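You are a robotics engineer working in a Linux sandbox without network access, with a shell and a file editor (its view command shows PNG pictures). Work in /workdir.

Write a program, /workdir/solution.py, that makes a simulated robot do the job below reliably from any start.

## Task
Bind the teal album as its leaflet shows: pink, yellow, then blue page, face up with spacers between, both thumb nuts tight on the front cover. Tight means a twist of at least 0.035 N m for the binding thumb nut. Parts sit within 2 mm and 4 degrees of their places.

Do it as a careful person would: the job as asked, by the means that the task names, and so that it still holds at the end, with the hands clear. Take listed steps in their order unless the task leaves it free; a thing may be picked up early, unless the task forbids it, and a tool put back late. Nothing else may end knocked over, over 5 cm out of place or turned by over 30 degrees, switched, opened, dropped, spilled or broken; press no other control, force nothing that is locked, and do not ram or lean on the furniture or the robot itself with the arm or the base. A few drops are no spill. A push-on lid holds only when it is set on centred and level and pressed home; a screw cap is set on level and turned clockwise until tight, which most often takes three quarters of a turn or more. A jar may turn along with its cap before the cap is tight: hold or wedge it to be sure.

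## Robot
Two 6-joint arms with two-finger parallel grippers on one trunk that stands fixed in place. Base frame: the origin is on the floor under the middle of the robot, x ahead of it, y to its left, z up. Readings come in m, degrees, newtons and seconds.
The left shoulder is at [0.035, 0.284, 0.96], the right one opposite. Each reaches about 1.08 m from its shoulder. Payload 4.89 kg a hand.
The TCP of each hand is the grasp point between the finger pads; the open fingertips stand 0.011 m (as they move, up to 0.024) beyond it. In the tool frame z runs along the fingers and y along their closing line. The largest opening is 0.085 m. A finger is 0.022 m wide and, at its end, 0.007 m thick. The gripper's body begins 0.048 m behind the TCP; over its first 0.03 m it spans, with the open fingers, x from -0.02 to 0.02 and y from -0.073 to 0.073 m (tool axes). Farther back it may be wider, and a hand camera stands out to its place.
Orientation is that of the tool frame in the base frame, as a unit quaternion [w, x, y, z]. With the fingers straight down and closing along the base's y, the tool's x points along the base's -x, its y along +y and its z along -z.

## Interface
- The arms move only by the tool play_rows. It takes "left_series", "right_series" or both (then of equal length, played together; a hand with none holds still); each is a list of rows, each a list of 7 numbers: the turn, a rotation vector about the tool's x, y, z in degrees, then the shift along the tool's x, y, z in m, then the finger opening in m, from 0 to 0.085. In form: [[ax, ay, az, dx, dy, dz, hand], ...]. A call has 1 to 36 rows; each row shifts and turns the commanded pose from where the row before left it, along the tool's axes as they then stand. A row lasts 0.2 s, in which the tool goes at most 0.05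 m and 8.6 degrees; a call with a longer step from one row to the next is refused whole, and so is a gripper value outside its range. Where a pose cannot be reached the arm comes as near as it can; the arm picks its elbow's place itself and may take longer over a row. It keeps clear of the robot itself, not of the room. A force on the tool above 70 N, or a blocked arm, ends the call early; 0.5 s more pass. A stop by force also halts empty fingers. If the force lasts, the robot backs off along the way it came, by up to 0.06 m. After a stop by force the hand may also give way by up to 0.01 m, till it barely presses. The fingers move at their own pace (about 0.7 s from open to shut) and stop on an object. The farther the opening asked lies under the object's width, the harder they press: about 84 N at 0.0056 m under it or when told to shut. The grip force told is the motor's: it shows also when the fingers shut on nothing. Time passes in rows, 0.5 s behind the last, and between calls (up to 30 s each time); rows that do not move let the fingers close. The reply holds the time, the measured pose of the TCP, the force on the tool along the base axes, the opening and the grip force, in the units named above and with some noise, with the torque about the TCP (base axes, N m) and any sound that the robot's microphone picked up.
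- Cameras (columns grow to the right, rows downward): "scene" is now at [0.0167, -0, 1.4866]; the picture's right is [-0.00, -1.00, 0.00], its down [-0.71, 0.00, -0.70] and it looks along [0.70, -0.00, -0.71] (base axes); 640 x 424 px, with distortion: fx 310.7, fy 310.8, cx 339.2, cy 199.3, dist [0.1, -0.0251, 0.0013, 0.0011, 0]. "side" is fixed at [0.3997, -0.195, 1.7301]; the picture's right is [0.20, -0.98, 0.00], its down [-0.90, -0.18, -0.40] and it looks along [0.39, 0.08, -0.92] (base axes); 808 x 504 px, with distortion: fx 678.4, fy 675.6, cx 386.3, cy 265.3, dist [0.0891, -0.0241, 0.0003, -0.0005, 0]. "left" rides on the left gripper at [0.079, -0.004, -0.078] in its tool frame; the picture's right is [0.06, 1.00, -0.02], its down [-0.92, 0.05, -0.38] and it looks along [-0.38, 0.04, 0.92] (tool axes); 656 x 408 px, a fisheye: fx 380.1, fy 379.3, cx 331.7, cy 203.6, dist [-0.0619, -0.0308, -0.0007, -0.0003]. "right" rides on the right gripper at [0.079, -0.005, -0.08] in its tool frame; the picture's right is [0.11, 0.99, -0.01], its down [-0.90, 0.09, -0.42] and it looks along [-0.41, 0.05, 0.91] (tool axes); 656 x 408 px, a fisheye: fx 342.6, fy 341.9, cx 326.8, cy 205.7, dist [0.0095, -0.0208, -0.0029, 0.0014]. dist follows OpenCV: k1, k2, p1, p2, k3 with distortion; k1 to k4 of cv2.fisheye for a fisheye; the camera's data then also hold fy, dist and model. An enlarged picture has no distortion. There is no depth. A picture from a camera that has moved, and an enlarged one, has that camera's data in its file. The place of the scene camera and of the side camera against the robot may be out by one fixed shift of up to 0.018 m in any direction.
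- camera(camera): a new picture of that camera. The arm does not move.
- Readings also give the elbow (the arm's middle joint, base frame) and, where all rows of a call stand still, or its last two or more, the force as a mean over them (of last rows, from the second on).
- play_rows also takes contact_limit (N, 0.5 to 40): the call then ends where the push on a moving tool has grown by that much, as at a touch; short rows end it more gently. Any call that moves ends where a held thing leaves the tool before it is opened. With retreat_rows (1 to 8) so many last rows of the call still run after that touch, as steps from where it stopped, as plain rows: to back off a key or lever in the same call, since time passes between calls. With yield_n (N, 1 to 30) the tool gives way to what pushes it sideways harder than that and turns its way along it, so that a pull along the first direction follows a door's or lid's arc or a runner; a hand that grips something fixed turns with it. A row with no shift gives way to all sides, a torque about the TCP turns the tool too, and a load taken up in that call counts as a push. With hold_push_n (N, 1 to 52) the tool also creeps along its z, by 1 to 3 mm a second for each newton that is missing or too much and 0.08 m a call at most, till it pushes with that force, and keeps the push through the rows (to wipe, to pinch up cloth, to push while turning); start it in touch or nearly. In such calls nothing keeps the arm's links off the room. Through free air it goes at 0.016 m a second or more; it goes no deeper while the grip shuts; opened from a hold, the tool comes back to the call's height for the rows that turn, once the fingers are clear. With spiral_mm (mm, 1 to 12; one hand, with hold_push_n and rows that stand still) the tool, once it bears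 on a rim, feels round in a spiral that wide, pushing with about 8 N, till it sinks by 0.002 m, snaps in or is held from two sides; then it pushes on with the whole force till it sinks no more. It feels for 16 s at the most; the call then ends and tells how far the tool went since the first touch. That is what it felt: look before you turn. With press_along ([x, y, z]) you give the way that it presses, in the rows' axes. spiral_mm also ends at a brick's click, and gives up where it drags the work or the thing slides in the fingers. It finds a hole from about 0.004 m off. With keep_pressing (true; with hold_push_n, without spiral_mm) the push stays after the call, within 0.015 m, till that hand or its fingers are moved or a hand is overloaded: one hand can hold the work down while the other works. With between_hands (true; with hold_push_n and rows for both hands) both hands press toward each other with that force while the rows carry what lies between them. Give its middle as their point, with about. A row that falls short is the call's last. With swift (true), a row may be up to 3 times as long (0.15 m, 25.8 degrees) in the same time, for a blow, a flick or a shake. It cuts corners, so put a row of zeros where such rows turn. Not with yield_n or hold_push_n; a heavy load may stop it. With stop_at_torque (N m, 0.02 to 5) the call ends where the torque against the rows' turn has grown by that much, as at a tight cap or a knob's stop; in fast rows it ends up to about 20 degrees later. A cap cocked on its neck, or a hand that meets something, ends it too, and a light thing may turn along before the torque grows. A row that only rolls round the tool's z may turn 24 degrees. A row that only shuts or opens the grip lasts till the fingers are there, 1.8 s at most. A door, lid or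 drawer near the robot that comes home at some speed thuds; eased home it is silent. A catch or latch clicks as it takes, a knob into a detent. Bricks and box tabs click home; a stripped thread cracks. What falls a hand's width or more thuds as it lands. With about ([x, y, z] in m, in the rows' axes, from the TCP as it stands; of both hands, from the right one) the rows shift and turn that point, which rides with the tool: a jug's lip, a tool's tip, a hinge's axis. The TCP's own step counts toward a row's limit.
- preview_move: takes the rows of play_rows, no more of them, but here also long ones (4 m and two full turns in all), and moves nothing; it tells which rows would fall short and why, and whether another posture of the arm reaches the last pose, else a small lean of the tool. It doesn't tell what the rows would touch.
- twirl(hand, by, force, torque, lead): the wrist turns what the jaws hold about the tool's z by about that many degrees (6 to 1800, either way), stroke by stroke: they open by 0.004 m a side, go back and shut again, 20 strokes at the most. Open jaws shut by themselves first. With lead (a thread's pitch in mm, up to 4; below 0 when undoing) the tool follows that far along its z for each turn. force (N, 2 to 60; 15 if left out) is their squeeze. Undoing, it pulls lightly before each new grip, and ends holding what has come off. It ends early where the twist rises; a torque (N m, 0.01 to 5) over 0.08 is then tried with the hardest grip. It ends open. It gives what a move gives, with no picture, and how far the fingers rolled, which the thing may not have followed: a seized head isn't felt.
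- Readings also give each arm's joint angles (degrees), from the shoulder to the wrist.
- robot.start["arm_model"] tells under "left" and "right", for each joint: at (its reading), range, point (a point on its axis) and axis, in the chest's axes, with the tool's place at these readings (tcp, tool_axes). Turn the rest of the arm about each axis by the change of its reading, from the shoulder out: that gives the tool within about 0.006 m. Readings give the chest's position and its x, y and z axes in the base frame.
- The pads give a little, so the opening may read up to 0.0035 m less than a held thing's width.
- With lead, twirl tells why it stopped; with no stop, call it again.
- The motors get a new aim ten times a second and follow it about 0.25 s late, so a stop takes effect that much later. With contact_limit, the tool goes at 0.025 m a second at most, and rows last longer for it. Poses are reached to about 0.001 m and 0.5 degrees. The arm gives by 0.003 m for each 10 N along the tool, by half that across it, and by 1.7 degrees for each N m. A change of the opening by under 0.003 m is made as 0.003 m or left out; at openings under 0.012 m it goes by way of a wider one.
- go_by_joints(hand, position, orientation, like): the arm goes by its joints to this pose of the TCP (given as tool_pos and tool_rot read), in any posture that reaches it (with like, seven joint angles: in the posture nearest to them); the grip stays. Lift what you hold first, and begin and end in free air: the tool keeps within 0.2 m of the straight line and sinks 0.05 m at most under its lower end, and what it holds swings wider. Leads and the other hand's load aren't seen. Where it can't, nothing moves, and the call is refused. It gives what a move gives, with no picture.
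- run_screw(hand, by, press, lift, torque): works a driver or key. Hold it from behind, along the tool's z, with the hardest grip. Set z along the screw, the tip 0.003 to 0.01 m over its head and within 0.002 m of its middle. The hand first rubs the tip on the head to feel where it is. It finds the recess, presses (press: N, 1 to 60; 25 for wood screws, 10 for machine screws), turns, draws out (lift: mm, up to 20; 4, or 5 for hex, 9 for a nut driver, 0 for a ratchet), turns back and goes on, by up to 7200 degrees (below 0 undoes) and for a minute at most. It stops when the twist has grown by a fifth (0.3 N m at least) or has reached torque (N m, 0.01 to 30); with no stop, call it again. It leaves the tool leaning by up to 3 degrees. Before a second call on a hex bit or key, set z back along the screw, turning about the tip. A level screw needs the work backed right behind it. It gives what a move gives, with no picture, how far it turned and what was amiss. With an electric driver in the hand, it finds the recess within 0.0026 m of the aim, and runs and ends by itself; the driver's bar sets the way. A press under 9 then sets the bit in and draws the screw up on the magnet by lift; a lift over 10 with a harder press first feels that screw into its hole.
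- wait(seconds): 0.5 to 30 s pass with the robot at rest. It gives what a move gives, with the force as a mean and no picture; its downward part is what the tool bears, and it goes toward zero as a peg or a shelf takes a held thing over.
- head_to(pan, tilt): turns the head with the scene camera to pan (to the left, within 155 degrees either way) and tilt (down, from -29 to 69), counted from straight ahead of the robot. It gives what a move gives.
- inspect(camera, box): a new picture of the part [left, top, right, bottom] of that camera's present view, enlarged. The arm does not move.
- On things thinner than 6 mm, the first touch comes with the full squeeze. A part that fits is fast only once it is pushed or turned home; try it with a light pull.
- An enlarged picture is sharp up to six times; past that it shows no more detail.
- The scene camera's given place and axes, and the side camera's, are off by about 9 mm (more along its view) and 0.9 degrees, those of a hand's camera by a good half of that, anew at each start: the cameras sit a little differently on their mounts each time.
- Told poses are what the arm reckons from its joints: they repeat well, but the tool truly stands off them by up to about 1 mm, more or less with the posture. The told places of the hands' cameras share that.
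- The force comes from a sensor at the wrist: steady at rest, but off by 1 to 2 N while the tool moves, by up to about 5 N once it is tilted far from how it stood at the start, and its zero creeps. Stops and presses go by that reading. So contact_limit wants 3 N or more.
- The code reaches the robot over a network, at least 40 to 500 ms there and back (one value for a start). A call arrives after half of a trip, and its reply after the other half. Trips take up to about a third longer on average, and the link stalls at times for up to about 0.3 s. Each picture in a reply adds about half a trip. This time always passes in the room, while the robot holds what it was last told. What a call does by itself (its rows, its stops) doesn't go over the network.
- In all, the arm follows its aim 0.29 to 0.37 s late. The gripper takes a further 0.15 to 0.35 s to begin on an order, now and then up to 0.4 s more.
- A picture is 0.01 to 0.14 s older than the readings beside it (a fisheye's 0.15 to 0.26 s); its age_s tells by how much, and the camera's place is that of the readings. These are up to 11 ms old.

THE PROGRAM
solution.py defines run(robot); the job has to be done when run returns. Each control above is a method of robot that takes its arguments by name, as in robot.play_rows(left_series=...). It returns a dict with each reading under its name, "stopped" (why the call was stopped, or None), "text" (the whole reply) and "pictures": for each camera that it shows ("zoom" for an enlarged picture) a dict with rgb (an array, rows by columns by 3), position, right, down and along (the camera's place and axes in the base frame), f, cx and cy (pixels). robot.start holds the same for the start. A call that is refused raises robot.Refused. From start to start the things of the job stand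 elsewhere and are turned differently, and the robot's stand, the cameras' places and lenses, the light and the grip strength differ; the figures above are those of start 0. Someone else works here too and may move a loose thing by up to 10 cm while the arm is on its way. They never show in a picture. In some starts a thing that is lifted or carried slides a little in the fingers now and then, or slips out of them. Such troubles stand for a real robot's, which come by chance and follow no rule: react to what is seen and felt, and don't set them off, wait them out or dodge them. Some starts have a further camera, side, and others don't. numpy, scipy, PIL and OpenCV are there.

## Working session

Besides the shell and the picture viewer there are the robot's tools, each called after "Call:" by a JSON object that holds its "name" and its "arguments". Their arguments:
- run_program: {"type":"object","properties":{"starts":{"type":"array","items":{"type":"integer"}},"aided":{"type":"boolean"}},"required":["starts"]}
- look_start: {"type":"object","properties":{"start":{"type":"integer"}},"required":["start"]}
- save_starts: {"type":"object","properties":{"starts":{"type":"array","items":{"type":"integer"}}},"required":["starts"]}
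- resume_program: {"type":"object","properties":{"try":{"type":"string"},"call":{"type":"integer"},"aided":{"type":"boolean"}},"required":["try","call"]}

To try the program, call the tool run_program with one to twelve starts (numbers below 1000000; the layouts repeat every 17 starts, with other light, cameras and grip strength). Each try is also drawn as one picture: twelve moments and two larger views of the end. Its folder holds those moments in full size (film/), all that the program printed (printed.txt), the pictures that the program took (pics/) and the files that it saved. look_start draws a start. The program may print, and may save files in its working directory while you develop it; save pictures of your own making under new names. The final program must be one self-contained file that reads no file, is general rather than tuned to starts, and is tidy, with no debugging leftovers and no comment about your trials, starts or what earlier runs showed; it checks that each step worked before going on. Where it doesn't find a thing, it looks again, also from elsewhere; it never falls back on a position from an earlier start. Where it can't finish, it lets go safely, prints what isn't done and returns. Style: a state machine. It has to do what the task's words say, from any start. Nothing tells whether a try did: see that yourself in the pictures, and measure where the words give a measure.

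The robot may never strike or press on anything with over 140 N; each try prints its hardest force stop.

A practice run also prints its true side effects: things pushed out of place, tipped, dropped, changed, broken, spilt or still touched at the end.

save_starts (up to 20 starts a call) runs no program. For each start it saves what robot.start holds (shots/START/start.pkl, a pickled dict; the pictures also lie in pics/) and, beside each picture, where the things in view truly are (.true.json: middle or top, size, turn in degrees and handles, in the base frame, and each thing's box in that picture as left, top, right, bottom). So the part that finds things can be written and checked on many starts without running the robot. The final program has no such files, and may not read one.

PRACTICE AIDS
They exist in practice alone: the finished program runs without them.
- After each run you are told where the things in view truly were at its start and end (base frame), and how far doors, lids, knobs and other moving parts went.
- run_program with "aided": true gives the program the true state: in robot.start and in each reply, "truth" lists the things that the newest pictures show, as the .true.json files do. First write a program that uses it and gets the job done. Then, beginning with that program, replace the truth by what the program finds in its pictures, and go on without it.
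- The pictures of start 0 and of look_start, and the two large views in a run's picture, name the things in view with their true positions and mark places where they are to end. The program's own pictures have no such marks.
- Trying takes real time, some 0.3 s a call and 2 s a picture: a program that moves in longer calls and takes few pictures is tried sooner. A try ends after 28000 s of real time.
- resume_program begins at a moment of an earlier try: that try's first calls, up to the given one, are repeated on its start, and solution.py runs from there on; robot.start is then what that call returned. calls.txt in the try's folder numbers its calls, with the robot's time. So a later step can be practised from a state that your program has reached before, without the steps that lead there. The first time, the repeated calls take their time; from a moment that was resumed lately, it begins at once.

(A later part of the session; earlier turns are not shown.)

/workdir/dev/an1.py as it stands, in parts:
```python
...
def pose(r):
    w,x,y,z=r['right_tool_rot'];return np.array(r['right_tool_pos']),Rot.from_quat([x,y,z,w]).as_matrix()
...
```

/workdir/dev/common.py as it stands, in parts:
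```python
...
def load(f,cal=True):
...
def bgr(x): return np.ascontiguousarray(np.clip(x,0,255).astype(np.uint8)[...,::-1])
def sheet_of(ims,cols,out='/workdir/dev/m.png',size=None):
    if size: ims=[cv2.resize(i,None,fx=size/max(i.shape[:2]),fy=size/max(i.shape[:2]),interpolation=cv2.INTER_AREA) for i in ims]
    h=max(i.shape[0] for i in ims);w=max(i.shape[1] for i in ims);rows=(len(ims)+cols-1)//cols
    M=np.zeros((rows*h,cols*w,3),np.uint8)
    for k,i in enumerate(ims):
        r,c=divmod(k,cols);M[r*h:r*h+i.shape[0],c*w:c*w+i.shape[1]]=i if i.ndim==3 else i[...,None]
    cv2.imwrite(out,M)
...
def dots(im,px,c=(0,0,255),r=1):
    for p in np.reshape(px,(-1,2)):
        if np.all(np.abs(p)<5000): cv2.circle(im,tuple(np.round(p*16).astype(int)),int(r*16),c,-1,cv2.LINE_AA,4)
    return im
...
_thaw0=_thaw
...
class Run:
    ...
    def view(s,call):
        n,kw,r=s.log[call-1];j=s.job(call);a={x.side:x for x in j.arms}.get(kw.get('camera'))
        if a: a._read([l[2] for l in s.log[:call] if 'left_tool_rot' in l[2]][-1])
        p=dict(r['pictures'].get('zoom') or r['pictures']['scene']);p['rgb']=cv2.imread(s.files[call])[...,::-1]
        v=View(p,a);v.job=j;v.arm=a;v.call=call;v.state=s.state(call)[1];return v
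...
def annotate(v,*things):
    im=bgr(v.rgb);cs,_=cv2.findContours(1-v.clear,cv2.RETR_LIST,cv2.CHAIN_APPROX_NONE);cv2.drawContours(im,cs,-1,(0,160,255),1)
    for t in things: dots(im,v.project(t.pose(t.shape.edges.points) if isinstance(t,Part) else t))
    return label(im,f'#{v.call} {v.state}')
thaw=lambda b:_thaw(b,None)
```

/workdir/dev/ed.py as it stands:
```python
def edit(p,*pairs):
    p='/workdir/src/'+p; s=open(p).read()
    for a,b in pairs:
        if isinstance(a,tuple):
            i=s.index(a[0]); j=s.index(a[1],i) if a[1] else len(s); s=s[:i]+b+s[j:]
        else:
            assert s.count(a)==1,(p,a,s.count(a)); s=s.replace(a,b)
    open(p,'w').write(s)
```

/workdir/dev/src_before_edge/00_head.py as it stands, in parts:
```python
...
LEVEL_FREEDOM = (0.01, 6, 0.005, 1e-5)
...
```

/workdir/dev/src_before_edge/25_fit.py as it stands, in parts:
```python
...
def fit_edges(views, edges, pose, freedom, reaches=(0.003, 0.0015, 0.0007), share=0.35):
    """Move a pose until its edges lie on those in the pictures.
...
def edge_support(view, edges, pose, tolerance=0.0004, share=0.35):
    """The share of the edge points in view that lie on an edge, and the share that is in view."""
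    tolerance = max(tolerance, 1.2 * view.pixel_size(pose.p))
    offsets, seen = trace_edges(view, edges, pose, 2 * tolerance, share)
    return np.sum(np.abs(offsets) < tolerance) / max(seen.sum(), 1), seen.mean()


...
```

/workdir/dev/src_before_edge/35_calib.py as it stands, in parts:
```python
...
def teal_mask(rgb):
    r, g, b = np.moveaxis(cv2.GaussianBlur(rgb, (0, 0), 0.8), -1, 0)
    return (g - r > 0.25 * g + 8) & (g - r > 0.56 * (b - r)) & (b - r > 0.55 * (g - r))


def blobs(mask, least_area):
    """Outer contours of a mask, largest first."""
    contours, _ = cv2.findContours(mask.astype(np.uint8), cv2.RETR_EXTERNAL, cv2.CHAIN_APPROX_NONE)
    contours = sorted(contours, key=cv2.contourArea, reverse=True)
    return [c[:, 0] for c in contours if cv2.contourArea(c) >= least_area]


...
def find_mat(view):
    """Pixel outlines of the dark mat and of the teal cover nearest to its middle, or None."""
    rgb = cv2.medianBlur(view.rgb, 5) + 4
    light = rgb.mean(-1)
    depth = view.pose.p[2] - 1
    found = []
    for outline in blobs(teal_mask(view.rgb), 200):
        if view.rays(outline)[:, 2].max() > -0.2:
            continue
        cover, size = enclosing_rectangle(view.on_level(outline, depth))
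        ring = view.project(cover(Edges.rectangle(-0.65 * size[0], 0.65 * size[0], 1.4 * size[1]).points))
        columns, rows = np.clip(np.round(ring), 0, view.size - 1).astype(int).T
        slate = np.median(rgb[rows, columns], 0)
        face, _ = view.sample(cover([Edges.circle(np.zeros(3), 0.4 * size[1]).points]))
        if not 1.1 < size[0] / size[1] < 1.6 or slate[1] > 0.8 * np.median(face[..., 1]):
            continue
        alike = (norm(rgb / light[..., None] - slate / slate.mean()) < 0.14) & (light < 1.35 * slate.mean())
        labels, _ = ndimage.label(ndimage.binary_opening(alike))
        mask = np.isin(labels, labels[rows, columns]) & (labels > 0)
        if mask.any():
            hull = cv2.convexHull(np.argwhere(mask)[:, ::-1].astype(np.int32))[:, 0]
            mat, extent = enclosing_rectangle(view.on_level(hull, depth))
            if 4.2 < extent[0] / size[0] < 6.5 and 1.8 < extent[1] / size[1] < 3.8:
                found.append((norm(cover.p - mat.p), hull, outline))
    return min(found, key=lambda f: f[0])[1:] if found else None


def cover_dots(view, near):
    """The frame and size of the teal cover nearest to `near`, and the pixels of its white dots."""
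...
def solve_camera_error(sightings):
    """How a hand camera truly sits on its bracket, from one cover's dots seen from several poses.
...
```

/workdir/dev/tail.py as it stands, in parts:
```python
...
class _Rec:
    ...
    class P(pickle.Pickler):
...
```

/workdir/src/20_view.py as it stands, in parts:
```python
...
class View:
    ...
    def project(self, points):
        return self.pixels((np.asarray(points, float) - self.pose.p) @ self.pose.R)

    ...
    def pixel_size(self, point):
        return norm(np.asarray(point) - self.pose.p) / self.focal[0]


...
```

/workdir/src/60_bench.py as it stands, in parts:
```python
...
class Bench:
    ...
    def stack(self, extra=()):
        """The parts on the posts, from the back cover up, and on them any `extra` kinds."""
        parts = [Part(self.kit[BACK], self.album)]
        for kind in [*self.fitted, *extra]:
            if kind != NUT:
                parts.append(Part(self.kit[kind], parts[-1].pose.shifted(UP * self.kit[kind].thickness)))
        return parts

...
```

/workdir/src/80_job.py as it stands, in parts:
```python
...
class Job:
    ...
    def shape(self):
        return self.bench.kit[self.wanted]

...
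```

```bash
cd /workdir/dev && head -16 ../runs/029_start7/notes.txt | cut -c1-110; echo ...; grep -n -A70 'MOUNT' ../runs/029_start7/notes.txt | cut -c1-150 | head -75
```

```text
#0 t589 cpu0 SEARCH spacer right w25.9 F[0.1  0.18 0.13]
#3 t602 cpu23 EXAMINE spacer left w84.8 F[-0.26  0.32 -0.45]
#5 t628 cpu26 GRASP spacer left w84.8 F[-0.35  0.2  -0.31]
#5 t628 cpu26 NUDGE spacer left w84.8 F[-0.35  0.2  -0.31]
#21 t665 cpu26 EXAMINE spacer right w0.0 F[ 1.1  1.9 -0.4]
#24 t679 cpu27 GRASP spacer left w84.8 F[-0.2  -0.16 -0.34]
#32 t694 cpu27 ALIGN spacer left w17.3 F[-0.1 -0.2 -1. ] hold [ 1.3 -0.4 18.8] tilt 4.9
#34 t696 cpu27 THREAD spacer left w17.3 F[ 0.02  0.02 -0.66] hold [ 1.9 -0.  18.8] tilt 4.9 album [689.6 120.2
#46 t725 cpu27 VERIFY spacer left w25.9 F[ 0.1  0.1 -1. ]
#48 t729 cpu28 CHOOSE blue page left w85.1 F[-0.17  0.05 -0.17]
#48 t729 cpu28 EXAMINE blue page left w85.1 F[-0.17  0.05 -0.17]
#50 t732 cpu28 GRASP blue page left w85.1 F[-0.74  0.18 -0.62]
#58 t745 cpu29 ALIGN blue page left w23.2 F[-0.7  0.3 -0.8] hold [55.6 -0.1 24. ] tilt 0.5
#61 t748 cpu29 THREAD blue page left w23.2 F[-0.65  0.23 -0.46] hold [55.8 -0.3 24.3] tilt 0.2 album [689.4 12
#73 t776 cpu29 VERIFY blue page left w32.4 F[ 0.   0.2 -0.8]
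#75 t779 cpu30 CHOOSE spacer left w85.1 F[-0.67  0.04 -0.57]
...
40:#169 t995 cpu38 MOUNT thumb nut left w15.1 F[-0.44  0.04 -0.4 ] hold [ 0.2 -0.  16.3] tilt 0.1 album [689.9 119.  740.3] -36.5
41-   #171 stopped in row 6 (left hand): the force on the tool changed by as much as was asked; the commanded pos
42-   #178 stopped in row 4 (left hand): the force on the tool changed by as much as was asked; the commanded pos
43-#178 t1014 cpu38 SCREW thumb nut left w15.1 F[-0.3 -0.5  0.6] hold [ 0.2 -0.  16.3] tilt 0.0
44-#184 t1027 cpu39 SCREW thumb nut left w23.9 F[-0.8  0.5 -0.1]
45-#191 t1049 cpu39 SCREW thumb nut left w23.6 F[-0.7  0.1 -1. ]
46-#198 t1068 cpu39 SCREW thumb nut left w23.6 F[-0.4  0.  -0.4]
47-#205 t1088 cpu39 SCREW thumb nut left w23.6 F[-0.5  0.1 -0.1]
48-#212 t1111 cpu39 SCREW thumb nut left w23.6 F[-0.8  0.  -0.5]
49-#219 t1133 cpu39 SCREW thumb nut left w23.9 F[-0.7 -0.2 -0.5]
50-#228 t1166 cpu39 SCREW thumb nut left w23.9 F[-0.1  0.5 -0.6]
51-#237 t1199 cpu40 SCREW thumb nut left w23.9 F[-0.3  0.3 -1.1]
52-#246 t1232 cpu40 SCREW thumb nut left w23.9 F[ 0.1  0.2 -0.5]
53-   #249 stopped in row 16 (left hand): the torque grew by the amount asked; the commanded pose is now the meas
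54-#252 t1244 cpu40 TIGHTEN thumb nut left w23.9 F[-0.3  0.9 -0.1]
55-   > Thumb nut 1 took a twist of 0.15 N m.
56-#266 t1260 cpu40 VERIFY thumb nut left w23.9 F[-0.1  0.7 -1.2]
57-#272 t1274 cpu40 RELOCATE thumb nut left w85.1 F[-0.69  0.21 -0.08]
58-#275 t1277 cpu41 VERIFY thumb nut left w85.1 F[ 0.72  0.48 -0.02]
59-#281 t1289 cpu41 RELOCATE thumb nut left w85.1 F[-0.75  0.09 -0.26]
60-#284 t1292 cpu42 VERIFY thumb nut left w85.1 F[ 0.35  0.36 -0.35]
61-#290 t1303 cpu43 RELOCATE thumb nut left w85.1 F[-0.69  0.11 -0.08]
62-#293 t1306 cpu44 VERIFY thumb nut left w85.1 F[ 0.76  0.58 -0.24]
63-#299 t1318 cpu44 RELOCATE thumb nut left w85.1 F[-0.67  0.25 -0.4 ]
64-#302 t1321 cpu45 VERIFY thumb nut left w85.1 F[ 0.68  0.86 -0.28]
65-#308 t1332 cpu45 RELOCATE thumb nut left w85.1 F[-0.53  0.12 -0.6 ]
66-#311 t1335 cpu46 VERIFY thumb nut left w85.1 F[ 0.51  0.22 -0.57]
67-#317 t1347 cpu46 RELOCATE thumb nut left w85.1 F[-0.56 -0.01 -0.52]
68-#320 t1350 cpu47 VERIFY thumb nut left w85.1 F[ 0.22  0.75 -0.64]
69-#326 t1361 cpu48 RELOCATE thumb nut left w85.1 F[-0.73  0.43 -0.54]
70-#329 t1364 cpu48 VERIFY thumb nut left w85.1 F[0.42 0.13 0.04]
71-#335 t1375 cpu49 RELOCATE thumb nut left w85.1 F[-0.58  0.57 -0.19]
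72-#338 t1379 cpu50 VERIFY thumb nut left w85.1 F[ 0.16  0.46 -0.11]
73-#344 t1390 cpu50 RELOCATE thumb nut left w85.1 F[-0.7   0.41 -0.44]
74-#347 t1393 cpu51 VERIFY thumb nut left w85.1 F[0.57 0.3  0.29]
75-#353 t1404 cpu51 RELOCATE thumb nut left w85.1 F[-0.49  0.11 -0.64]
76-#356 t1408 cpu52 VERIFY thumb nut left w85.1 F[ 0.49  0.35 -0.34]
77-#362 t1419 cpu52 RELOCATE thumb nut left w85.1 F[-0.96  0.24 -0.51]
78-#365 t1422 cpu53 VERIFY thumb nut left w85.1 F[ 0.55  0.58 -0.65]
79-#371 t1433 cpu54 RELOCATE thumb nut left w85.1 F[-0.69 -0.03 -0.09]
80-#374 t1437 cpu55 VERIFY thumb nut left w85.1 F[ 0.61  0.48 -0.43]
81-#380 t1448 cpu55 RELOCATE thumb nut left w85.1 F[-0.61  0.36  0.07]
82-#383 t1451 cpu56 VERIFY thumb nut left w85.1 F[ 0.29  0.35 -0.45]
83-   > Not done: thumb nut, thumb nut
```

```bash
cd /workdir/dev && cat > t9.py <<'E'
from common import *
r=Run('029_start7'); ims=[]
for c in [x for x in sorted(r.files) if 266<x<279][:6]:
    v=r.view(c); j=v.job; b=j.bench; top=b.stack()[-1]
    seen=fit_edges([v],top.shape.outline,top.pose,LEVEL_FREEDOM,(0.009,0.005,0.002,0.001))
    free=fit_edges([v],top.shape.outline,seen,(4,3,0.004,0.004),(0.005,0.003,0.002,0.001))
    print(c,v.state,'album z',round(b.album.p[2]*1e3,1),'cover z',round(j.cover.p[2]*1e3,1),'mat',round(b.mat.p[2]*1e3,1),np.round(edge_support(v,top.shape.outline,seen),2),'free',np.round(edge_support(v,top.shape.outline,free),2),round(free.tilt,1),((free.p-top.pose.p)*1e3).round(1),free.R[2].round(3))
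    im=annotate(v,seen(top.shape.outline.points)); dots(im,v.project(free(top.shape.outline.points)),(0,255,0)); ims.append(im)
sheet_of(ims,3,size=520)
print([round(thaw(s[2]).bench.album.p[2]*1e3,1) for s in r.states[:45]])
E
python3 t9.py
```

```text
268 VERIFY album z 740.3 cover z 742.8 mat 739.9 [0.23 1.  ] free [1. 1.] 0.1 [-1.2 -2.9  2.4] [-0.    -0.002  1.   ]
270 VERIFY album z 740.3 cover z 742.8 mat 739.9 [0.5 1. ] free [0.99 1.  ] 0.1 [-1.4 -3.1  2.4] [-0.    -0.001  1.   ]
272 VERIFY album z 740.3 cover z 742.8 mat 739.9 [0.47 1.  ] free [0.95 1.  ] 0.3 [-1.2 -2.3  2.8] [-0.003 -0.004  1.   ]
274 RELOCATE album z 740.3 cover z 742.8 mat 739.9 [0.77 1.  ] free [0.98 1.  ] 0.1 [-1.4 -2.9  3.2] [-0.002  0.     1.   ]
275 RELOCATE album z 740.3 cover z 742.8 mat 739.9 [1.   0.19] free [1.   0.19] 0.0 [-1.5 -2.1 -0. ] [0. 0. 1.]
277 VERIFY album z 740.3 cover z 742.8 mat 739.9 [0.22 1.  ] free [0.99 1.  ] 0.1 [-0.2  0.5  2.6] [-0.    -0.001  1.   ]
[np.float64(742.9), np.float64(742.9), np.float64(742.9), np.float64(742.9), np.float64(742.9), np.float64(742.9), np.float64(742.9), np.float64(742.9), np.float64(743.0), np.float64(743.0), np.float64(743.0), np.float64(743.0), np.float64(743.0), np.float64(743.0), np.float64(743.1), np.float64(743.1), np.float64(743.1), np.float64(743.1), np.float64(743.1), np.float64(743.1), np.float64(743.1), np.float64(743.1), np.float64(743.1), np.float64(743.1), np.float64(743.1), np.float64(743.1), np.float64(743.1), np.float64(740.3), np.float64(740.3), np.float64(740.2), np.float64(740.2), np.float64(740.2), np.float64(740.2), np.float64(740.5), np.float64(740.5), np.float64(740.3), np.float64(740.3), np.float64(740.3), np.float64(740.3), np.float64(740.3), np.float64(740.3), np.float64(740.3), np.float64(740.3), np.float64(740.3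), np.float64(740.3)]
```

View /workdir/dev/m.png

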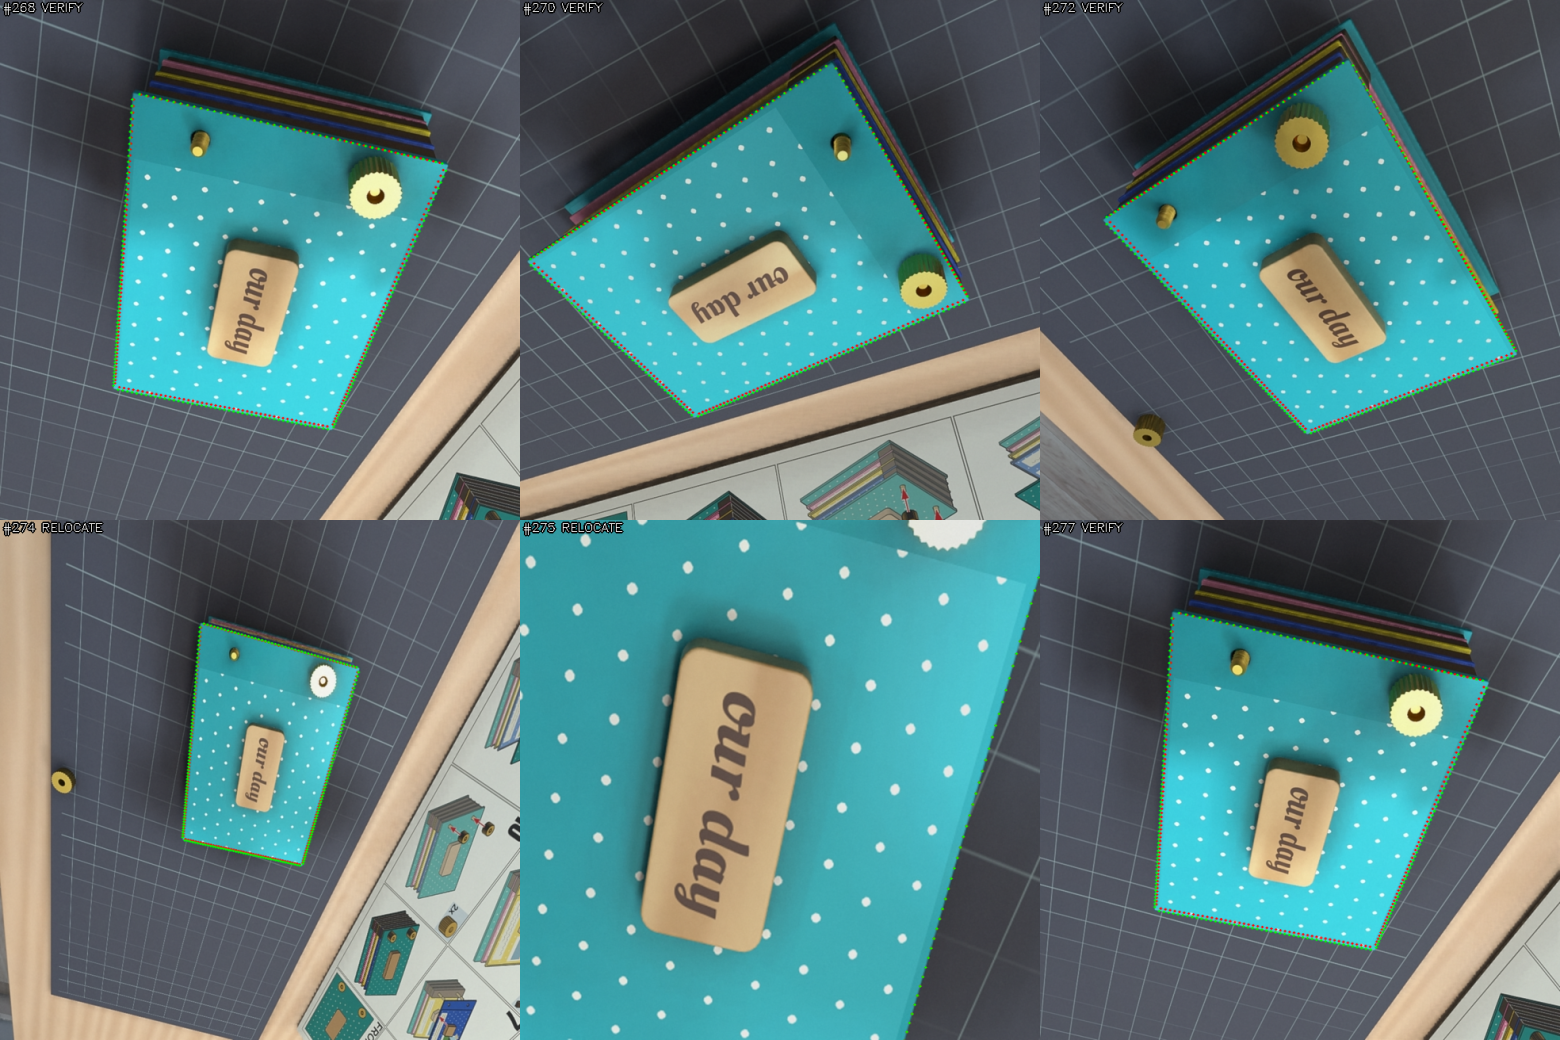

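```bash
cd /workdir/dev && cat > t10.py <<'E'
from common import *
for d in sorted(glob.glob('/workdir/runs/02[123569]_*/log.pkl')):
    r=Run(d.split('/')[-2]); z={'left':[],'right':[]}
    try:
      for a,b in zip(r.states,r.states[1:]):
        if a[1] in('ALIGN','VERIFY'):
            j=_thaw0(b[2],None); j0=_thaw0(a[2],None)
            if j.bench.album.p[2]!=j0.bench.album.p[2]: z[j.arm.side].append((j.bench.album.p[2]-j.cover.p[2])*1e3)
    except Exception as e: continue
    m={k:np.median(v) if v else np.nan for k,v in z.items()}
    print(r.name,'L %.1f R %.1f'%(m['left'],m['right']),'<<<' if abs(m['left']-m['right'])>1 else '',end=' | ')
print()
E
python3 t10.py; head -12 ../runs/026_start7/notes.txt | cut -c1-140; sed -n 17,40p ../runs/029_start7/notes.txt | cut -c1-150
```

```text
021_start12 L nan R nan  | 
#0 t0 cpu0 ORIENT spacer 
#4 t9 cpu1 CALIBRATE spacer 
   > CALIBRATE, spacer: the pictures of the cover disagree
#19 t35 cpu1 RECOVER spacer right w85.1 F[0.22 0.17 0.3 ]
#19 t35 cpu1 ORIENT spacer right w85.1 F[0.22 0.17 0.3 ]
#23 t44 cpu1 CALIBRATE spacer 
#58 t110 cpu4 SURVEY spacer left w85.1 F[-0.31  0.23  0.14] album [690.  122.  742.8] -38.8
#65 t146 cpu26 CHOOSE spacer right w85.1 F[0.75 0.44 0.03]
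#65 t146 cpu26 EXAMINE spacer right w85.1 F[0.75 0.44 0.03]
#68 t164 cpu26 GRASP spacer left w85.1 F[-0.33 -0.35 -0.03]
#76 t179 cpu26 ALIGN spacer left w17.6 F[-0.1  0.4 -0.1] hold [-0.3  0.1 17.5] tilt 0.1
   > ALIGN, spacer: INJECTED DROP 6/9
#75 t779 cpu30 EXAMINE spacer left w85.1 F[-0.67  0.04 -0.57]
#78 t793 cpu30 GRASP spacer right w85.1 F[ 0.54  0.27 -0.82]
   > GRASP, spacer: a finger landed on something
#84 t807 cpu31 RECOVER spacer right w21.2 F[ 0.1 -1.8  1.6]
#86 t810 cpu31 CHOOSE spacer right w21.2 F[ 0.3 -1.2 -2. ]
#86 t810 cpu31 EXAMINE spacer right w21.2 F[ 0.3 -1.2 -2. ]
#89 t822 cpu31 GRASP spacer right w84.8 F[ 0.68  0.09 -0.9 ]
#89 t822 cpu31 NUDGE spacer right w84.8 F[ 0.68  0.09 -0.9 ]
#103 t848 cpu32 EXAMINE spacer right w0.0 F[ 0.2 -0.9 -1.5]
#105 t853 cpu32 GRASP spacer right w85.1 F[ 1.31  0.23 -0.97]
#113 t871 cpu32 ALIGN spacer right w17.3 F[ 0.4  0.2 -0.9] hold [-5.   0.5 21.1] tilt 27.1
#115 t875 cpu33 THREAD spacer right w17.3 F[ 0.52 -0.15 -0.51] hold [-5.2  1.  21.8] tilt 27.3 album [691.  121.2 740.3] -36.9
#127 t903 cpu33 VERIFY spacer right w25.9 F[-0.2 -0.8 -0.9]
#129 t910 cpu34 CHOOSE front cover right w85.1 F[ 0.54  0.03 -0.85]
#129 t910 cpu34 EXAMINE front cover right w85.1 F[ 0.54  0.03 -0.85]
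#131 t914 cpu34 GRASP front cover right w85.1 F[-0.31 -0.05  0.51]
#139 t929 cpu34 ALIGN front cover right w24.8 F[ 0.2  0.4 -0.6] hold [55.8 -0.3 26.7] tilt 0.3
#142 t932 cpu35 THREAD front cover right w24.8 F[ 0.27  0.59 -0.24] hold [56.   0.7 26.5] tilt 0.5 album [690.  120.2 740.5] -36.6
#154 t959 cpu35 VERIFY front cover right w33.7 F[ 0.3  0.7 -0.8]
#156 t963 cpu36 CHOOSE thumb nut right w84.8 F[-0.01  0.28  0.21]
#156 t963 cpu37 EXAMINE thumb nut right w84.8 F[-0.01  0.28  0.21]
#159 t979 cpu38 GRASP thumb nut left w85.1 F[-0.85  0.13 -0.54]
#167 t992 cpu38 ALIGN thumb nut left w15.1 F[-0.3  0.  -1.2] hold [ 0.1 -0.  16.6] tilt 0.1
#169 t995 cpu38 MOUNT thumb nut left w15.1 F[-0.44  0.04 -0.4 ] hold [ 0.2 -0.  16.3] tilt 0.1 album [689.9 119.  740.3] -36.5
```

```bash
cd /workdir/dev && sed -i 's/except Exception as e: continue/except Exception as e: print(r.name,repr(e)[:60]); break/' t10.py && python3 t10.py | cut -c1-300
```

```text
021_start12 L nan R nan  | 021_start18 NameError("name '_thaw0' is not defined")
```

```bash
cd /workdir/dev && sed -i 's/_thaw0(\([ab]\)\[2\],None)/thaw(\1[2])/g; s/; break$/; continue/' t10.py && python3 t10.py | fold -w 200
```

```text
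021_start12 L nan R nan  | 021_start18 L -0.0 R -1.0  | 021_start20 L 0.3 R -0.2  | 021_start21 L 0.4 R 0.3  | 021_start22 L -0.2 R 0.4  | 021_start23 L 0.3 R 0.6  | 021_start24 L 0.4 R 0.3  | 021_sta
rt25 L 0.2 R 0.1  | 021_start27 L 0.2 R 0.7  | 021_start28 L 0.4 R 0.5  | 021_start32 L 0.4 R 0.2  | 021_start33 L 0.1 R -0.9 <<< | 022_start12 L nan R 0.5  | 022_start20 L 0.4 R 0.5  | 022_start21 L 
0.4 R 0.5  | 022_start22 L -0.2 R 0.2  | 022_start24 L 0.2 R 0.0  | 022_start26 L 0.4 R 0.6  | 022_start29 L nan R 0.2  | 022_start31 L 0.0 R 0.5  | 022_start32 L 0.4 R 0.2  | 023_start10 L 0.2 R 0.3 
 | 023_start17 L 0.3 R 0.2  | 023_start2 L 0.5 R -0.1  | 023_start22 L -0.1 R 0.2  | 023_start24 L 0.3 R 0.8  | 023_start26 L 0.4 R 0.9  | 023_start30 L 0.8 R 0.3  | 023_start32 L 0.5 R 0.4  | 023_sta
rt33 L 0.0 R -0.8  | 023_start4 L 0.1 R -0.1  | 023_start6 L 0.3 R -0.1  | 023_start8 L 1.0 R 0.4  | 025_start34 L -1.0 R -0.1  | 025_start35 L 0.3 R 0.3  | 025_start37 L 0.3 R -0.3  | 025_start39 L 0
.5 R 1.5 <<< | 025_start41 L 0.0 R 0.5  | 025_start43 L 0.4 R 1.0  | 025_start45 L 0.3 R 0.6  | 025_start46 L nan R 0.4  | 025_start47 L -0.1 R 0.4  | 025_start48 L -0.3 R 0.3  | 025_start49 L 0.5 R -
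0.1  | 025_start50 L 0.3 R 0.5  | 026_start0 L -0.5 R 0.4  | 026_start1 L 0.5 R 0.8  | 026_start11 L -0.0 R -0.6  | 026_start12 L nan R 0.4  | 026_start13 L -0.2 R 0.2  | 026_start14 L 0.4 R 0.4  | 02
6_start15 L 0.3 R 0.6  | 026_start19 L 0.3 R 0.7  | 026_start21 L 0.4 R 0.7  | 026_start3 L 0.1 R -0.4  | 026_start7 L 0.2 R nan  | 026_start9 L 0.3 R 0.6  | 029_start7 L 0.3 R -2.5 <<< | 
```

```bash
cd /workdir/dev && cat > cal_dump.py <<'E'
from common import *
from multiprocessing import Pool
def f(name):
    r=Run(name); out=[]
    for k,(c,st,bb) in enumerate(r.states[:-1]):
        if st!='CALIBRATE': continue
        e=r.states[k+1][0]; j2=thaw(r.states[k+1][2]); jl=thaw(r.states[-1][2])
        for side in('right','left'):
            cs=[x for x in sorted(r.files) if c<x<=e and r.log[x-1][1].get('camera')==side][1:]
            S=[]
            for x in cs:
                v=r.view(x); s=cover_dots(v,j2.cover)
                if s: v.rgb=v.clear=v.job=v.arm=None; S.append((v,*s))
            if len(S)>=6: out.append((name,c,side,S,jl.cover.p[2]))
    return out
names=[d.split('/')[-2] for d in sorted(glob.glob('/workdir/runs/02[12356]_*/log.pkl'))]
with Pool(2) as P: A=sum(P.map(f,names),[])
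pickle.dump(A,open('cal_all.pkl','wb')); print(len(A))
E
python3 cal_dump.py; cat > t11.py <<'E'
from common import *
A=pickle.load(open('cal_all.pkl','rb')); W=[]
for name,c,side,S,z in A:
    err,h,w=solve_camera_error(S); W.append(w*1e3)
    if w>0.00025 or abs(h-z)>0.0009 or name=='026_start7': print(name,c,side,len(S),[len(s[3]) for s in S],'dz %.2f worst %.2f'%((h-z)*1e3,w*1e3),(err.p*1e3).round(1))
    if name=='026_start7' and side=='right':
        for k in range(len(S)):
            err,h,w=solve_camera_error(S[:k]+S[k+1:]); print('   without',S[k][0].call,(S[k][2]*1e3).round(1),round(S[k][2][0]/S[k][2][1],3),'dz %.2f worst %.2f'%((h-z)*1e3,w*1e3))
print(np.percentile(W,[10,50,90,97]))
E
python3 t11.py
```

```text
109
021_start18 4 right 8 [90, 88, 87, 87, 88, 87, 88, 88] dz -0.68 worst 0.36 [-2.5  1.3  6.1]
021_start18 4 left 9 [88, 88, 87, 84, 88, 88, 90, 89, 89] dz 0.00 worst 0.60 [ 1.8 -2.  -3.5]
021_start20 4 right 7 [89, 88, 88, 88, 88, 88, 88] dz -0.47 worst 0.31 [-6.4  0.9  3.3]
021_start20 4 left 9 [89, 87, 87, 82, 88, 88, 90, 90, 89] dz -0.00 worst 0.34 [ 5.5 -4.2 -2.1]
021_start21 4 right 9 [89, 87, 89, 88, 89, 89, 88, 87, 89] dz 0.12 worst 0.48 [ 0.1 -4.9  7.7]
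021_start21 4 left 9 [88, 87, 87, 82, 88, 87, 88, 89, 89] dz -0.00 worst 0.31 [ 2.8 -1.1  6. ]
021_start22 4 right 8 [87, 89, 89, 86, 89, 87, 87, 87] dz -0.01 worst 0.33 [-3.2 -1.1  5.5]
021_start23 4 right 9 [90, 86, 90, 88, 89, 89, 85, 88, 86] dz 0.31 worst 0.30 [1.2 5.9 5.1]
021_start23 4 left 9 [90, 86, 87, 83, 86, 88, 89, 88, 90] dz 0.00 worst 0.33 [ 4.8 -7.7 -4.4]
021_start24 4 right 7 [90, 88, 90, 87, 90, 87, 87] dz -0.23 worst 0.30 [-3.3  3.6 13.4]
021_start25 4 right 9 [90, 89, 88, 86, 89, 88, 88, 88, 89] dz 0.00 worst 0.33 [3.1 3.4 0.7]
021_start28 4 right 9 [90, 86, 89, 87, 89, 89, 88, 88, 89] dz -0.04 worst 0.37 [-2.6  3.8 -1.4]
021_start33 4 right 9 [91, 88, 86, 86, 88, 88, 89, 89, 89] dz 0.13 worst 0.62 [-6.3 -0.4  4.7]
021_start33 4 left 9 [89, 86, 87, 83, 86, 88, 90, 87, 88] dz 0.00 worst 0.26 [-5.6 -0.3  4.2]
022_start12 4 right 9 [89, 88, 86, 84, 86, 87, 87, 86, 88] dz -0.00 worst 0.30 [ 1.3 -2.7 -3.2]
022_start20 4 left 9 [88, 87, 86, 82, 87, 87, 90, 89, 88] dz -0.01 worst 0.36 [ 5.5 -4.2 -2.2]
022_start21 4 right 9 [90, 87, 87, 87, 88, 89, 87, 87, 88] dz 0.65 worst 0.40 [ 0.1 -5.1  7.7]
022_start21 4 left 9 [89, 87, 86, 83, 88, 88, 87, 86, 88] dz -0.00 worst 0.26 [ 2.9 -1.3  6.1]
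022_start22 4 right 8 [88, 87, 89, 87, 89, 87, 88, 88] dz -0.00 worst 0.35 [-3.3 -1.   5.5]
022_start24 4 right 8 [90, 88, 89, 88, 89, 88, 88, 87] dz 1.25 worst 0.34 [-2.8  3.8 13.8]
022_start26 4 left 9 [90, 88, 85, 83, 87, 90, 89, 89, 88] dz 0.00 worst 0.30 [-4.2 -7.9  4.3]
022_start31 4 left 9 [87, 89, 86, 79, 87, 88, 88, 88, 89] dz 0.02 worst 0.29 [ 5.7  2.8 -0.2]
022_start32 4 left 9 [88, 86, 85, 82, 88, 88, 88, 88, 89] dz 0.12 worst 0.26 [2.2 0.6 2.5]
023_start10 4 right 8 [88, 86, 88, 87, 86, 87, 87, 89] dz -0.34 worst 0.35 [-1.1  5.4 -5.4]
023_start10 4 left 9 [89, 86, 86, 82, 86, 86, 88, 88, 87] dz -0.01 worst 0.27 [-1.1 -5.2  6.2]
023_start17 4 right 6 [89, 88, 89, 88, 88, 89] dz 0.00 worst 0.29 [-1.4  3.4  3.2]
023_start17 4 left 8 [88, 86, 83, 86, 89, 89, 88, 89] dz -0.17 worst 0.43 [ 9.   3.5 -3.7]
023_start2 4 right 9 [89, 87, 86, 86, 88, 88, 87, 86, 87] dz -0.38 worst 0.28 [ 0.3 -0.9  1.5]
023_start2 4 left 9 [90, 84, 87, 82, 88, 89, 87, 88, 88] dz -0.00 worst 0.31 [ 3.3 -0.7  0.5]
023_start22 4 right 8 [86, 86, 89, 87, 89, 87, 87, 89] dz -0.01 worst 0.28 [-3.4 -1.   5.3]
023_start22 4 left 9 [87, 85, 87, 78, 87, 88, 88, 88, 88] dz -0.54 worst 0.31 [-3.2 -6.9 -2.2]
023_start24 4 left 9 [88, 85, 87, 81, 87, 87, 90, 87, 89] dz -0.00 worst 0.30 [ 0.9 -2.9 -0.6]
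023_start26 4 right 9 [88, 86, 88, 87, 88, 88, 86, 88, 89] dz 0.53 worst 0.36 [ 3.9 -0.6  2.9]
023_start26 4 left 9 [89, 88, 88, 82, 87, 89, 89, 88, 88] dz 0.00 worst 0.28 [-4.1 -7.9  4.3]
023_start30 4 left 9 [89, 87, 83, 80, 86, 90, 91, 89, 86] dz 0.34 worst 0.26 [1.2 1.1 2.9]
023_start32 4 right 9 [89, 85, 87, 89, 89, 88, 86, 88, 89] dz 0.00 worst 0.27 [ 3.7 -4.8  3.4]
023_start32 4 left 9 [88, 84, 85, 81, 87, 90, 86, 89, 89] dz 0.26 worst 0.28 [2.2 0.6 2.5]
023_start33 4 right 9 [91, 88, 86, 88, 89, 88, 89, 88, 89] dz -1.07 worst 0.26 [-6.6 -0.8  4.6]
023_start33 4 left 9 [87, 88, 86, 82, 87, 88, 90, 86, 88] dz 0.00 worst 0.30 [-5.5 -0.4  4.3]
023_start4 4 right 9 [89, 87, 89, 88, 88, 87, 87, 88, 89] dz -0.31 worst 0.35 [4.  4.9 1.9]
023_start4 4 left 9 [89, 88, 87, 82, 88, 86, 90, 85, 88] dz 0.00 worst 0.26 [-5.3 -0.9 -1.8]
023_start6 4 right 9 [89, 88, 88, 89, 87, 87, 87, 87, 88] dz -0.50 worst 0.44 [1.1 1.7 2. ]
023_start6 4 left 9 [86, 88, 83, 84, 84, 89, 89, 84, 86] dz -0.00 worst 0.37 [1.8 1.6 3.8]
025_start34 4 right 8 [91, 86, 90, 89, 89, 89, 89, 90] dz 0.01 worst 0.51 [-1.3 -3.  10.7]
025_start35 4 right 8 [90, 85, 90, 88, 89, 88, 88, 88] dz -0.13 worst 0.26 [ 0.4  4.9 -0.6]
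025_start37 4 right 7 [87, 87, 88, 89, 88, 88, 89] dz -1.10 worst 0.32 [ 1.2 -1.5 -3.3]
025_start37 4 left 8 [88, 86, 83, 87, 88, 87, 89, 89] dz -0.00 worst 0.31 [ 2.  -1.5 -8. ]
025_start39 4 right 8 [85, 85, 88, 87, 87, 87, 86, 88] dz 1.64 worst 0.27 [ 1.6 -2.1  1.8]
025_start39 4 left 7 [88, 85, 78, 87, 85, 87, 89] dz -0.01 worst 0.29 [ 3.  -4.   8.4]
025_start41 4 right 8 [91, 84, 89, 85, 86, 88, 88, 89] dz 0.14 worst 0.25 [ 0.7 -1.2 -2.9]
025_start43 4 left 9 [89, 86, 88, 84, 86, 87, 90, 88, 87] dz -0.00 worst 0.35 [ 2.6 -3.9  6. ]
025_start45 4 right 9 [89, 85, 87, 87, 89, 88, 88, 87, 89] dz -0.07 worst 0.25 [-0.9 -0.7 -8.1]
025_start46 4 right 9 [89, 88, 89, 87, 88, 87, 85, 87, 89] dz 0.01 worst 0.33 [-4.7  6.6 -3.2]
025_start47 4 left 9 [88, 87, 86, 83, 86, 89, 88, 88, 89] dz -0.44 worst 0.44 [-1.9 -2.8 -1.8]
025_start48 4 left 9 [87, 87, 85, 82, 86, 88, 90, 87, 88] dz -0.77 worst 0.25 [-0.9  2.3  1.9]
025_start49 4 left 9 [89, 87, 87, 81, 86, 88, 90, 88, 87] dz 0.33 worst 0.27 [-0.6  1.1  7.4]
025_start50 4 left 9 [88, 87, 87, 82, 88, 87, 90, 90, 89] dz -0.16 worst 0.52 [  5.1   2.4 -13.5]
026_start0 4 left 7 [86, 86, 83, 87, 88, 88, 89] dz -0.94 worst 0.10 [1.3 2.3 9.2]
026_start1 4 right 9 [90, 86, 86, 87, 88, 88, 88, 88, 88] dz 0.43 worst 0.28 [8.  0.2 4. ]
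026_start1 4 left 9 [88, 87, 86, 82, 87, 87, 88, 88, 86] dz -0.00 worst 0.25 [ 1.9 -3.6  4.1]
026_start11 4 right 9 [90, 87, 88, 88, 89, 88, 86, 88, 88] dz -0.98 worst 0.39 [1.8 0.6 1.2]
026_start11 4 left 9 [88, 88, 87, 82, 88, 89, 90, 87, 89] dz 0.00 worst 0.31 [ -0.9  -3.4 -10.6]
026_start13 4 right 9 [89, 88, 86, 88, 90, 87, 86, 87, 89] dz 0.01 worst 0.43 [-0.8 -1.8  8.9]
026_start13 4 left 9 [85, 87, 86, 83, 87, 90, 89, 87, 89] dz -0.76 worst 0.41 [ 3.1 -3.4  4.6]
026_start14 4 right 9 [90, 85, 89, 87, 89, 89, 88, 89, 85] dz -0.00 worst 0.25 [-1.2 -1.2 -8.1]
026_start15 4 right 9 [88, 88, 89, 89, 89, 89, 87, 89, 87] dz 0.01 worst 0.33 [-1.6 -2.6  1.9]
026_start19 4 right 9 [90, 85, 87, 87, 88, 88, 88, 88, 89] dz -0.30 worst 0.26 [-2.6  0.7  3.2]
026_start19 4 left 9 [89, 86, 88, 81, 87, 88, 89, 89, 87] dz 0.00 worst 0.30 [ 3.5 -0.2 13.1]
026_start21 4 right 9 [89, 87, 87, 88, 88, 89, 89, 87, 89] dz 0.32 worst 0.32 [ 0.1 -5.1  7.6]
026_start21 4 left 9 [88, 87, 86, 82, 88, 89, 89, 89, 89] dz -0.00 worst 0.42 [ 2.8 -1.2  5.9]
026_start3 4 right 8 [88, 87, 90, 87, 89, 88, 88, 89] dz -0.14 worst 0.34 [ 5.6 -0.3 -8.8]
026_start7 4 right 7 [89, 88, 88, 89, 87, 88, 90] dz 1.77 worst 1.15 [ 7.6 -4.9  2.7]
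   without 7 [123.7  94.2] 1.314 dz 2.69 worst 1.47
   without 9 [119.7  90.7] 1.32 dz 2.56 worst 1.28
   without 11 [120.1  99.1] 1.212 dz 2.45 worst 0.75
   without 13 [120.5  91.4] 1.318 dz 2.40 worst 1.10
   without 15 [130.8  90.4] 1.447 dz 1.29 worst 0.49
   without 17 [131.3  91.2] 1.439 dz 1.40 worst 0.67
   without 19 [129.8  93.1] 1.395 dz -0.39 worst 1.65
026_start7 23 right 6 [89, 88, 88, 89, 88, 90] dz 0.21 worst 0.65 [ 6.7 -4.4  0.1]
   without 26 [127.9  97.3] 1.314 dz -1.33 worst 0.97
   without 28 [127.6  96.7] 1.32 dz 0.62 worst 1.12
   without 30 [129.1 106.9] 1.207 dz 2.21 worst 0.29
   without 32 [128.8  97.7] 1.318 dz 1.19 worst 0.73
   without 36 [139.6  97.1] 1.438 dz -0.19 worst 0.13
   without 38 [135.3  96.9] 1.396 dz -1.50 worst 1.33
026_start7 23 left 9 [89, 88, 86, 83, 87, 89, 89, 86, 89] dz -0.01 worst 0.21 [ 4.9 -1.7  6.7]
[0.1974 0.2756 0.4228 0.5806]
```

```bash
cd /workdir/dev && cat > t12.py <<'E'
from common import *
A=pickle.load(open('cal_all.pkl','rb'))
R=np.array([s[2][0]/s[2][1] for a in A for s in a[3]]); print(np.percentile(R,[0,1,5,50,95,99,100]))
print([(a[0],s[0].call,round(float(s[2][0]/s[2][1]),2)) for a in A for s in a[3] if abs(s[2][0]/s[2][1]-1.32)>0.045])
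r=Run('026_start7'); ims=[]
for c in (30,34,36):
    v=r.view(c); im=bgr(v.rgb); cv2.drawContours(im,[blobs(teal_mask(v.rgb),3000)[0][:,None]],-1,(0,0,255),1); ims.append(im); print(im.shape)
sheet_of(ims,3,size=450)
E
python3 t12.py
```

```text
[1.207  1.2906 1.3102 1.3186 1.3725 1.4074 1.4469]
[('021_start22', 41, 1.37), ('021_start23', 23, 1.37), ('021_start25', 39, 1.37), ('021_start27', 13, 1.27), ('021_start27', 17, 1.41), ('021_start27', 19, 1.38), ('021_start27', 21, 1.37), ('021_start33', 17, 1.44), ('021_start33', 19, 1.37), ('022_start12', 17, 1.38), ('022_start12', 19, 1.38), ('022_start12', 23, 1.39), ('022_start22', 37, 1.38), ('022_start22', 39, 1.37), ('022_start24', 17, 1.44), ('022_start24', 19, 1.41), ('022_start26', 23, 1.37), ('023_start10', 15, 1.37), ('023_start10', 17, 1.38), ('023_start10', 19, 1.37), ('023_start10', 21, 1.37), ('023_start17', 37, 1.42), ('023_start17', 39, 1.37), ('023_start2', 17, 1.37), ('023_start2', 23, 1.38), ('023_start22', 39, 1.37), ('023_start24', 17, 1.4), ('023_start26', 23, 1.37), ('023_start30', 37, 1.38), ('023_start30', 41, 1.38), ('023_start30', 43, 1.38), ('023_start33', 13, 1.25), ('023_start33', 17, 1.38), ('023_start33', 19, 1.37), ('023_start4', 21, 1.39), ('023_start6', 19, 1.39), ('023_start6', 23, 1.37), ('023_start8', 39, 1.38), ('025_start34', 35, 1.37), ('025_start34', 37, 1.37), ('025_start39', 21, 1.38), ('025_start41', 19, 1.38), ('025_start41', 21, 1.37), ('025_start43', 21, 1.39), ('025_start50', 33, 1.23), ('025_start50', 39, 1.37), ('025_start50', 41, 1.42), ('026_start0', 37, 1.38), ('026_start12', 17, 1.38), ('026_start12', 19, 1.39), ('026_start12', 23, 1.37), ('026_start14', 43, 1.38), ('026_start19', 17, 1.38), ('026_start19', 19, 1.38), ('026_start19', 21, 1.39), ('026_start3', 17, 1.38),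 ('026_start3', 19, 1.44), ('026_start3', 21, 1.39), ('026_start7', 11, 1.21), ('026_start7', 15, 1.45), ('026_start7', 17, 1.44), ('026_start7', 19, 1.39), ('026_start7', 30, 1.21), ('026_start7', 36, 1.44), ('026_start7', 38, 1.4), ('026_start7', 52, 1.27)]
(656, 656, 3)
(656, 656, 3)
(656, 656, 3)
```

View /workdir/dev/m.png

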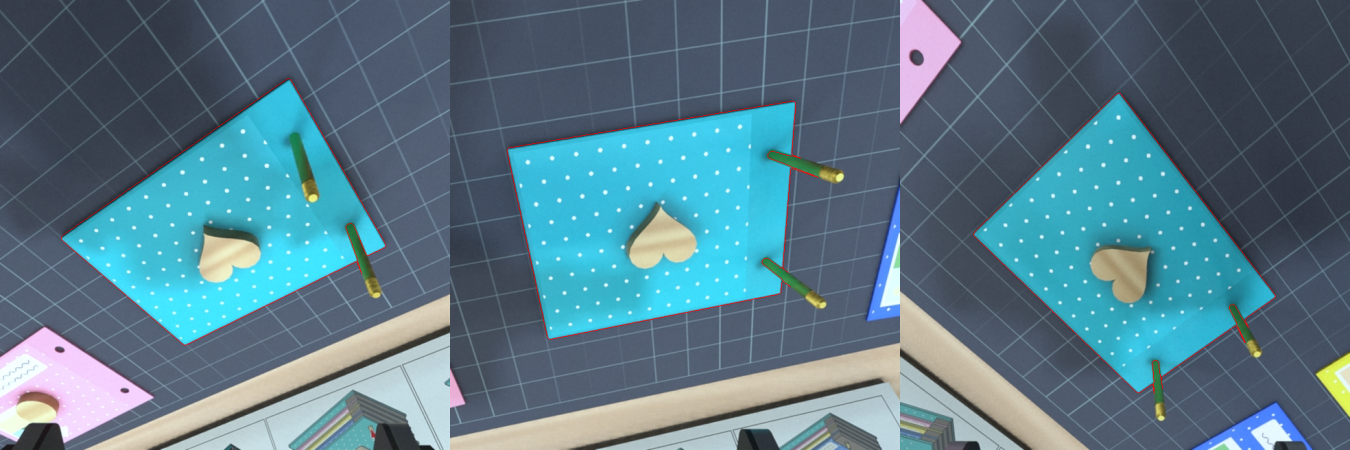

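```bash
cd /workdir/dev && cat > e5.py <<'E'
from ed import edit
edit('35_calib.py',
("""    found = []
    for contour in blobs(teal_mask(view.rgb), (0.07 / view.pixel_size(near.p)) ** 2):
""","""    found, pixel = [], view.pixel_size(near.p)
    # The brass posts mirror the cover, which would add thin spurs to its outline.
    patches = ndimage.binary_opening(ndimage.binary_fill_holes(teal_mask(view.rgb)), iterations=int(0.004 / pixel) + 1)
    for contour in blobs(patches, (0.07 / pixel) ** 2):
"""))
E
grep -q 'thin spurs' ../src/35_calib.py || { python3 e5.py; cp cal_all.pkl cal_old.pkl; }; python3 cal_dump.py; cat > t13.py <<'E'
from common import *
for f in('cal_old.pkl','cal_all.pkl'):
    A=pickle.load(open(f,'rb')); W=[]; H={}
    R=np.array([s[2][0]/s[2][1] for a in A for s in a[3]])
    for name,c,side,S,z in A:
        err,h,w=solve_camera_error(S); W.append(w*1e3); H.setdefault((name,c),{})[side]=h*1e3
        if name=='026_start7': print('  ',c,side,len(S),round(h*1e3,2),round(w*1e3,2),(err.p*1e3).round(1))
    D=np.array([abs(v['left']-v['right']) for v in H.values() if len(v)==2])
    print(f,'views',len(R),'ratio',np.percentile(R,[0,1,50,99,100]).round(3),'worst',np.percentile(W,[50,90,100]).round(2),'|L-R|',np.percentile(D,[50,90,100]).round(2))
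E
python3 t13.py
```

```text
109
   4 right 7 744.53 1.15 [ 7.6 -4.9  2.7]
   23 right 6 742.98 0.65 [ 6.7 -4.4  0.1]
   23 left 9 742.76 0.21 [ 4.9 -1.7  6.7]
cal_old.pkl views 936 ratio [1.207 1.291 1.319 1.407 1.447] worst [0.28 0.42 1.15] |L-R| [0.34 0.93 1.65]
   4 right 7 744.08 0.18 [ 6.  -3.3 -3.7]
   23 right 7 742.98 0.17 [ 6.  -3.8 -2.9]
   23 left 9 742.76 0.21 [ 4.9 -1.7  6.7]
cal_all.pkl views 941 ratio [1.297 1.305 1.318 1.33  1.336] worst [0.27 0.4  0.6 ] |L-R| [0.37 0.8  1.63]
```

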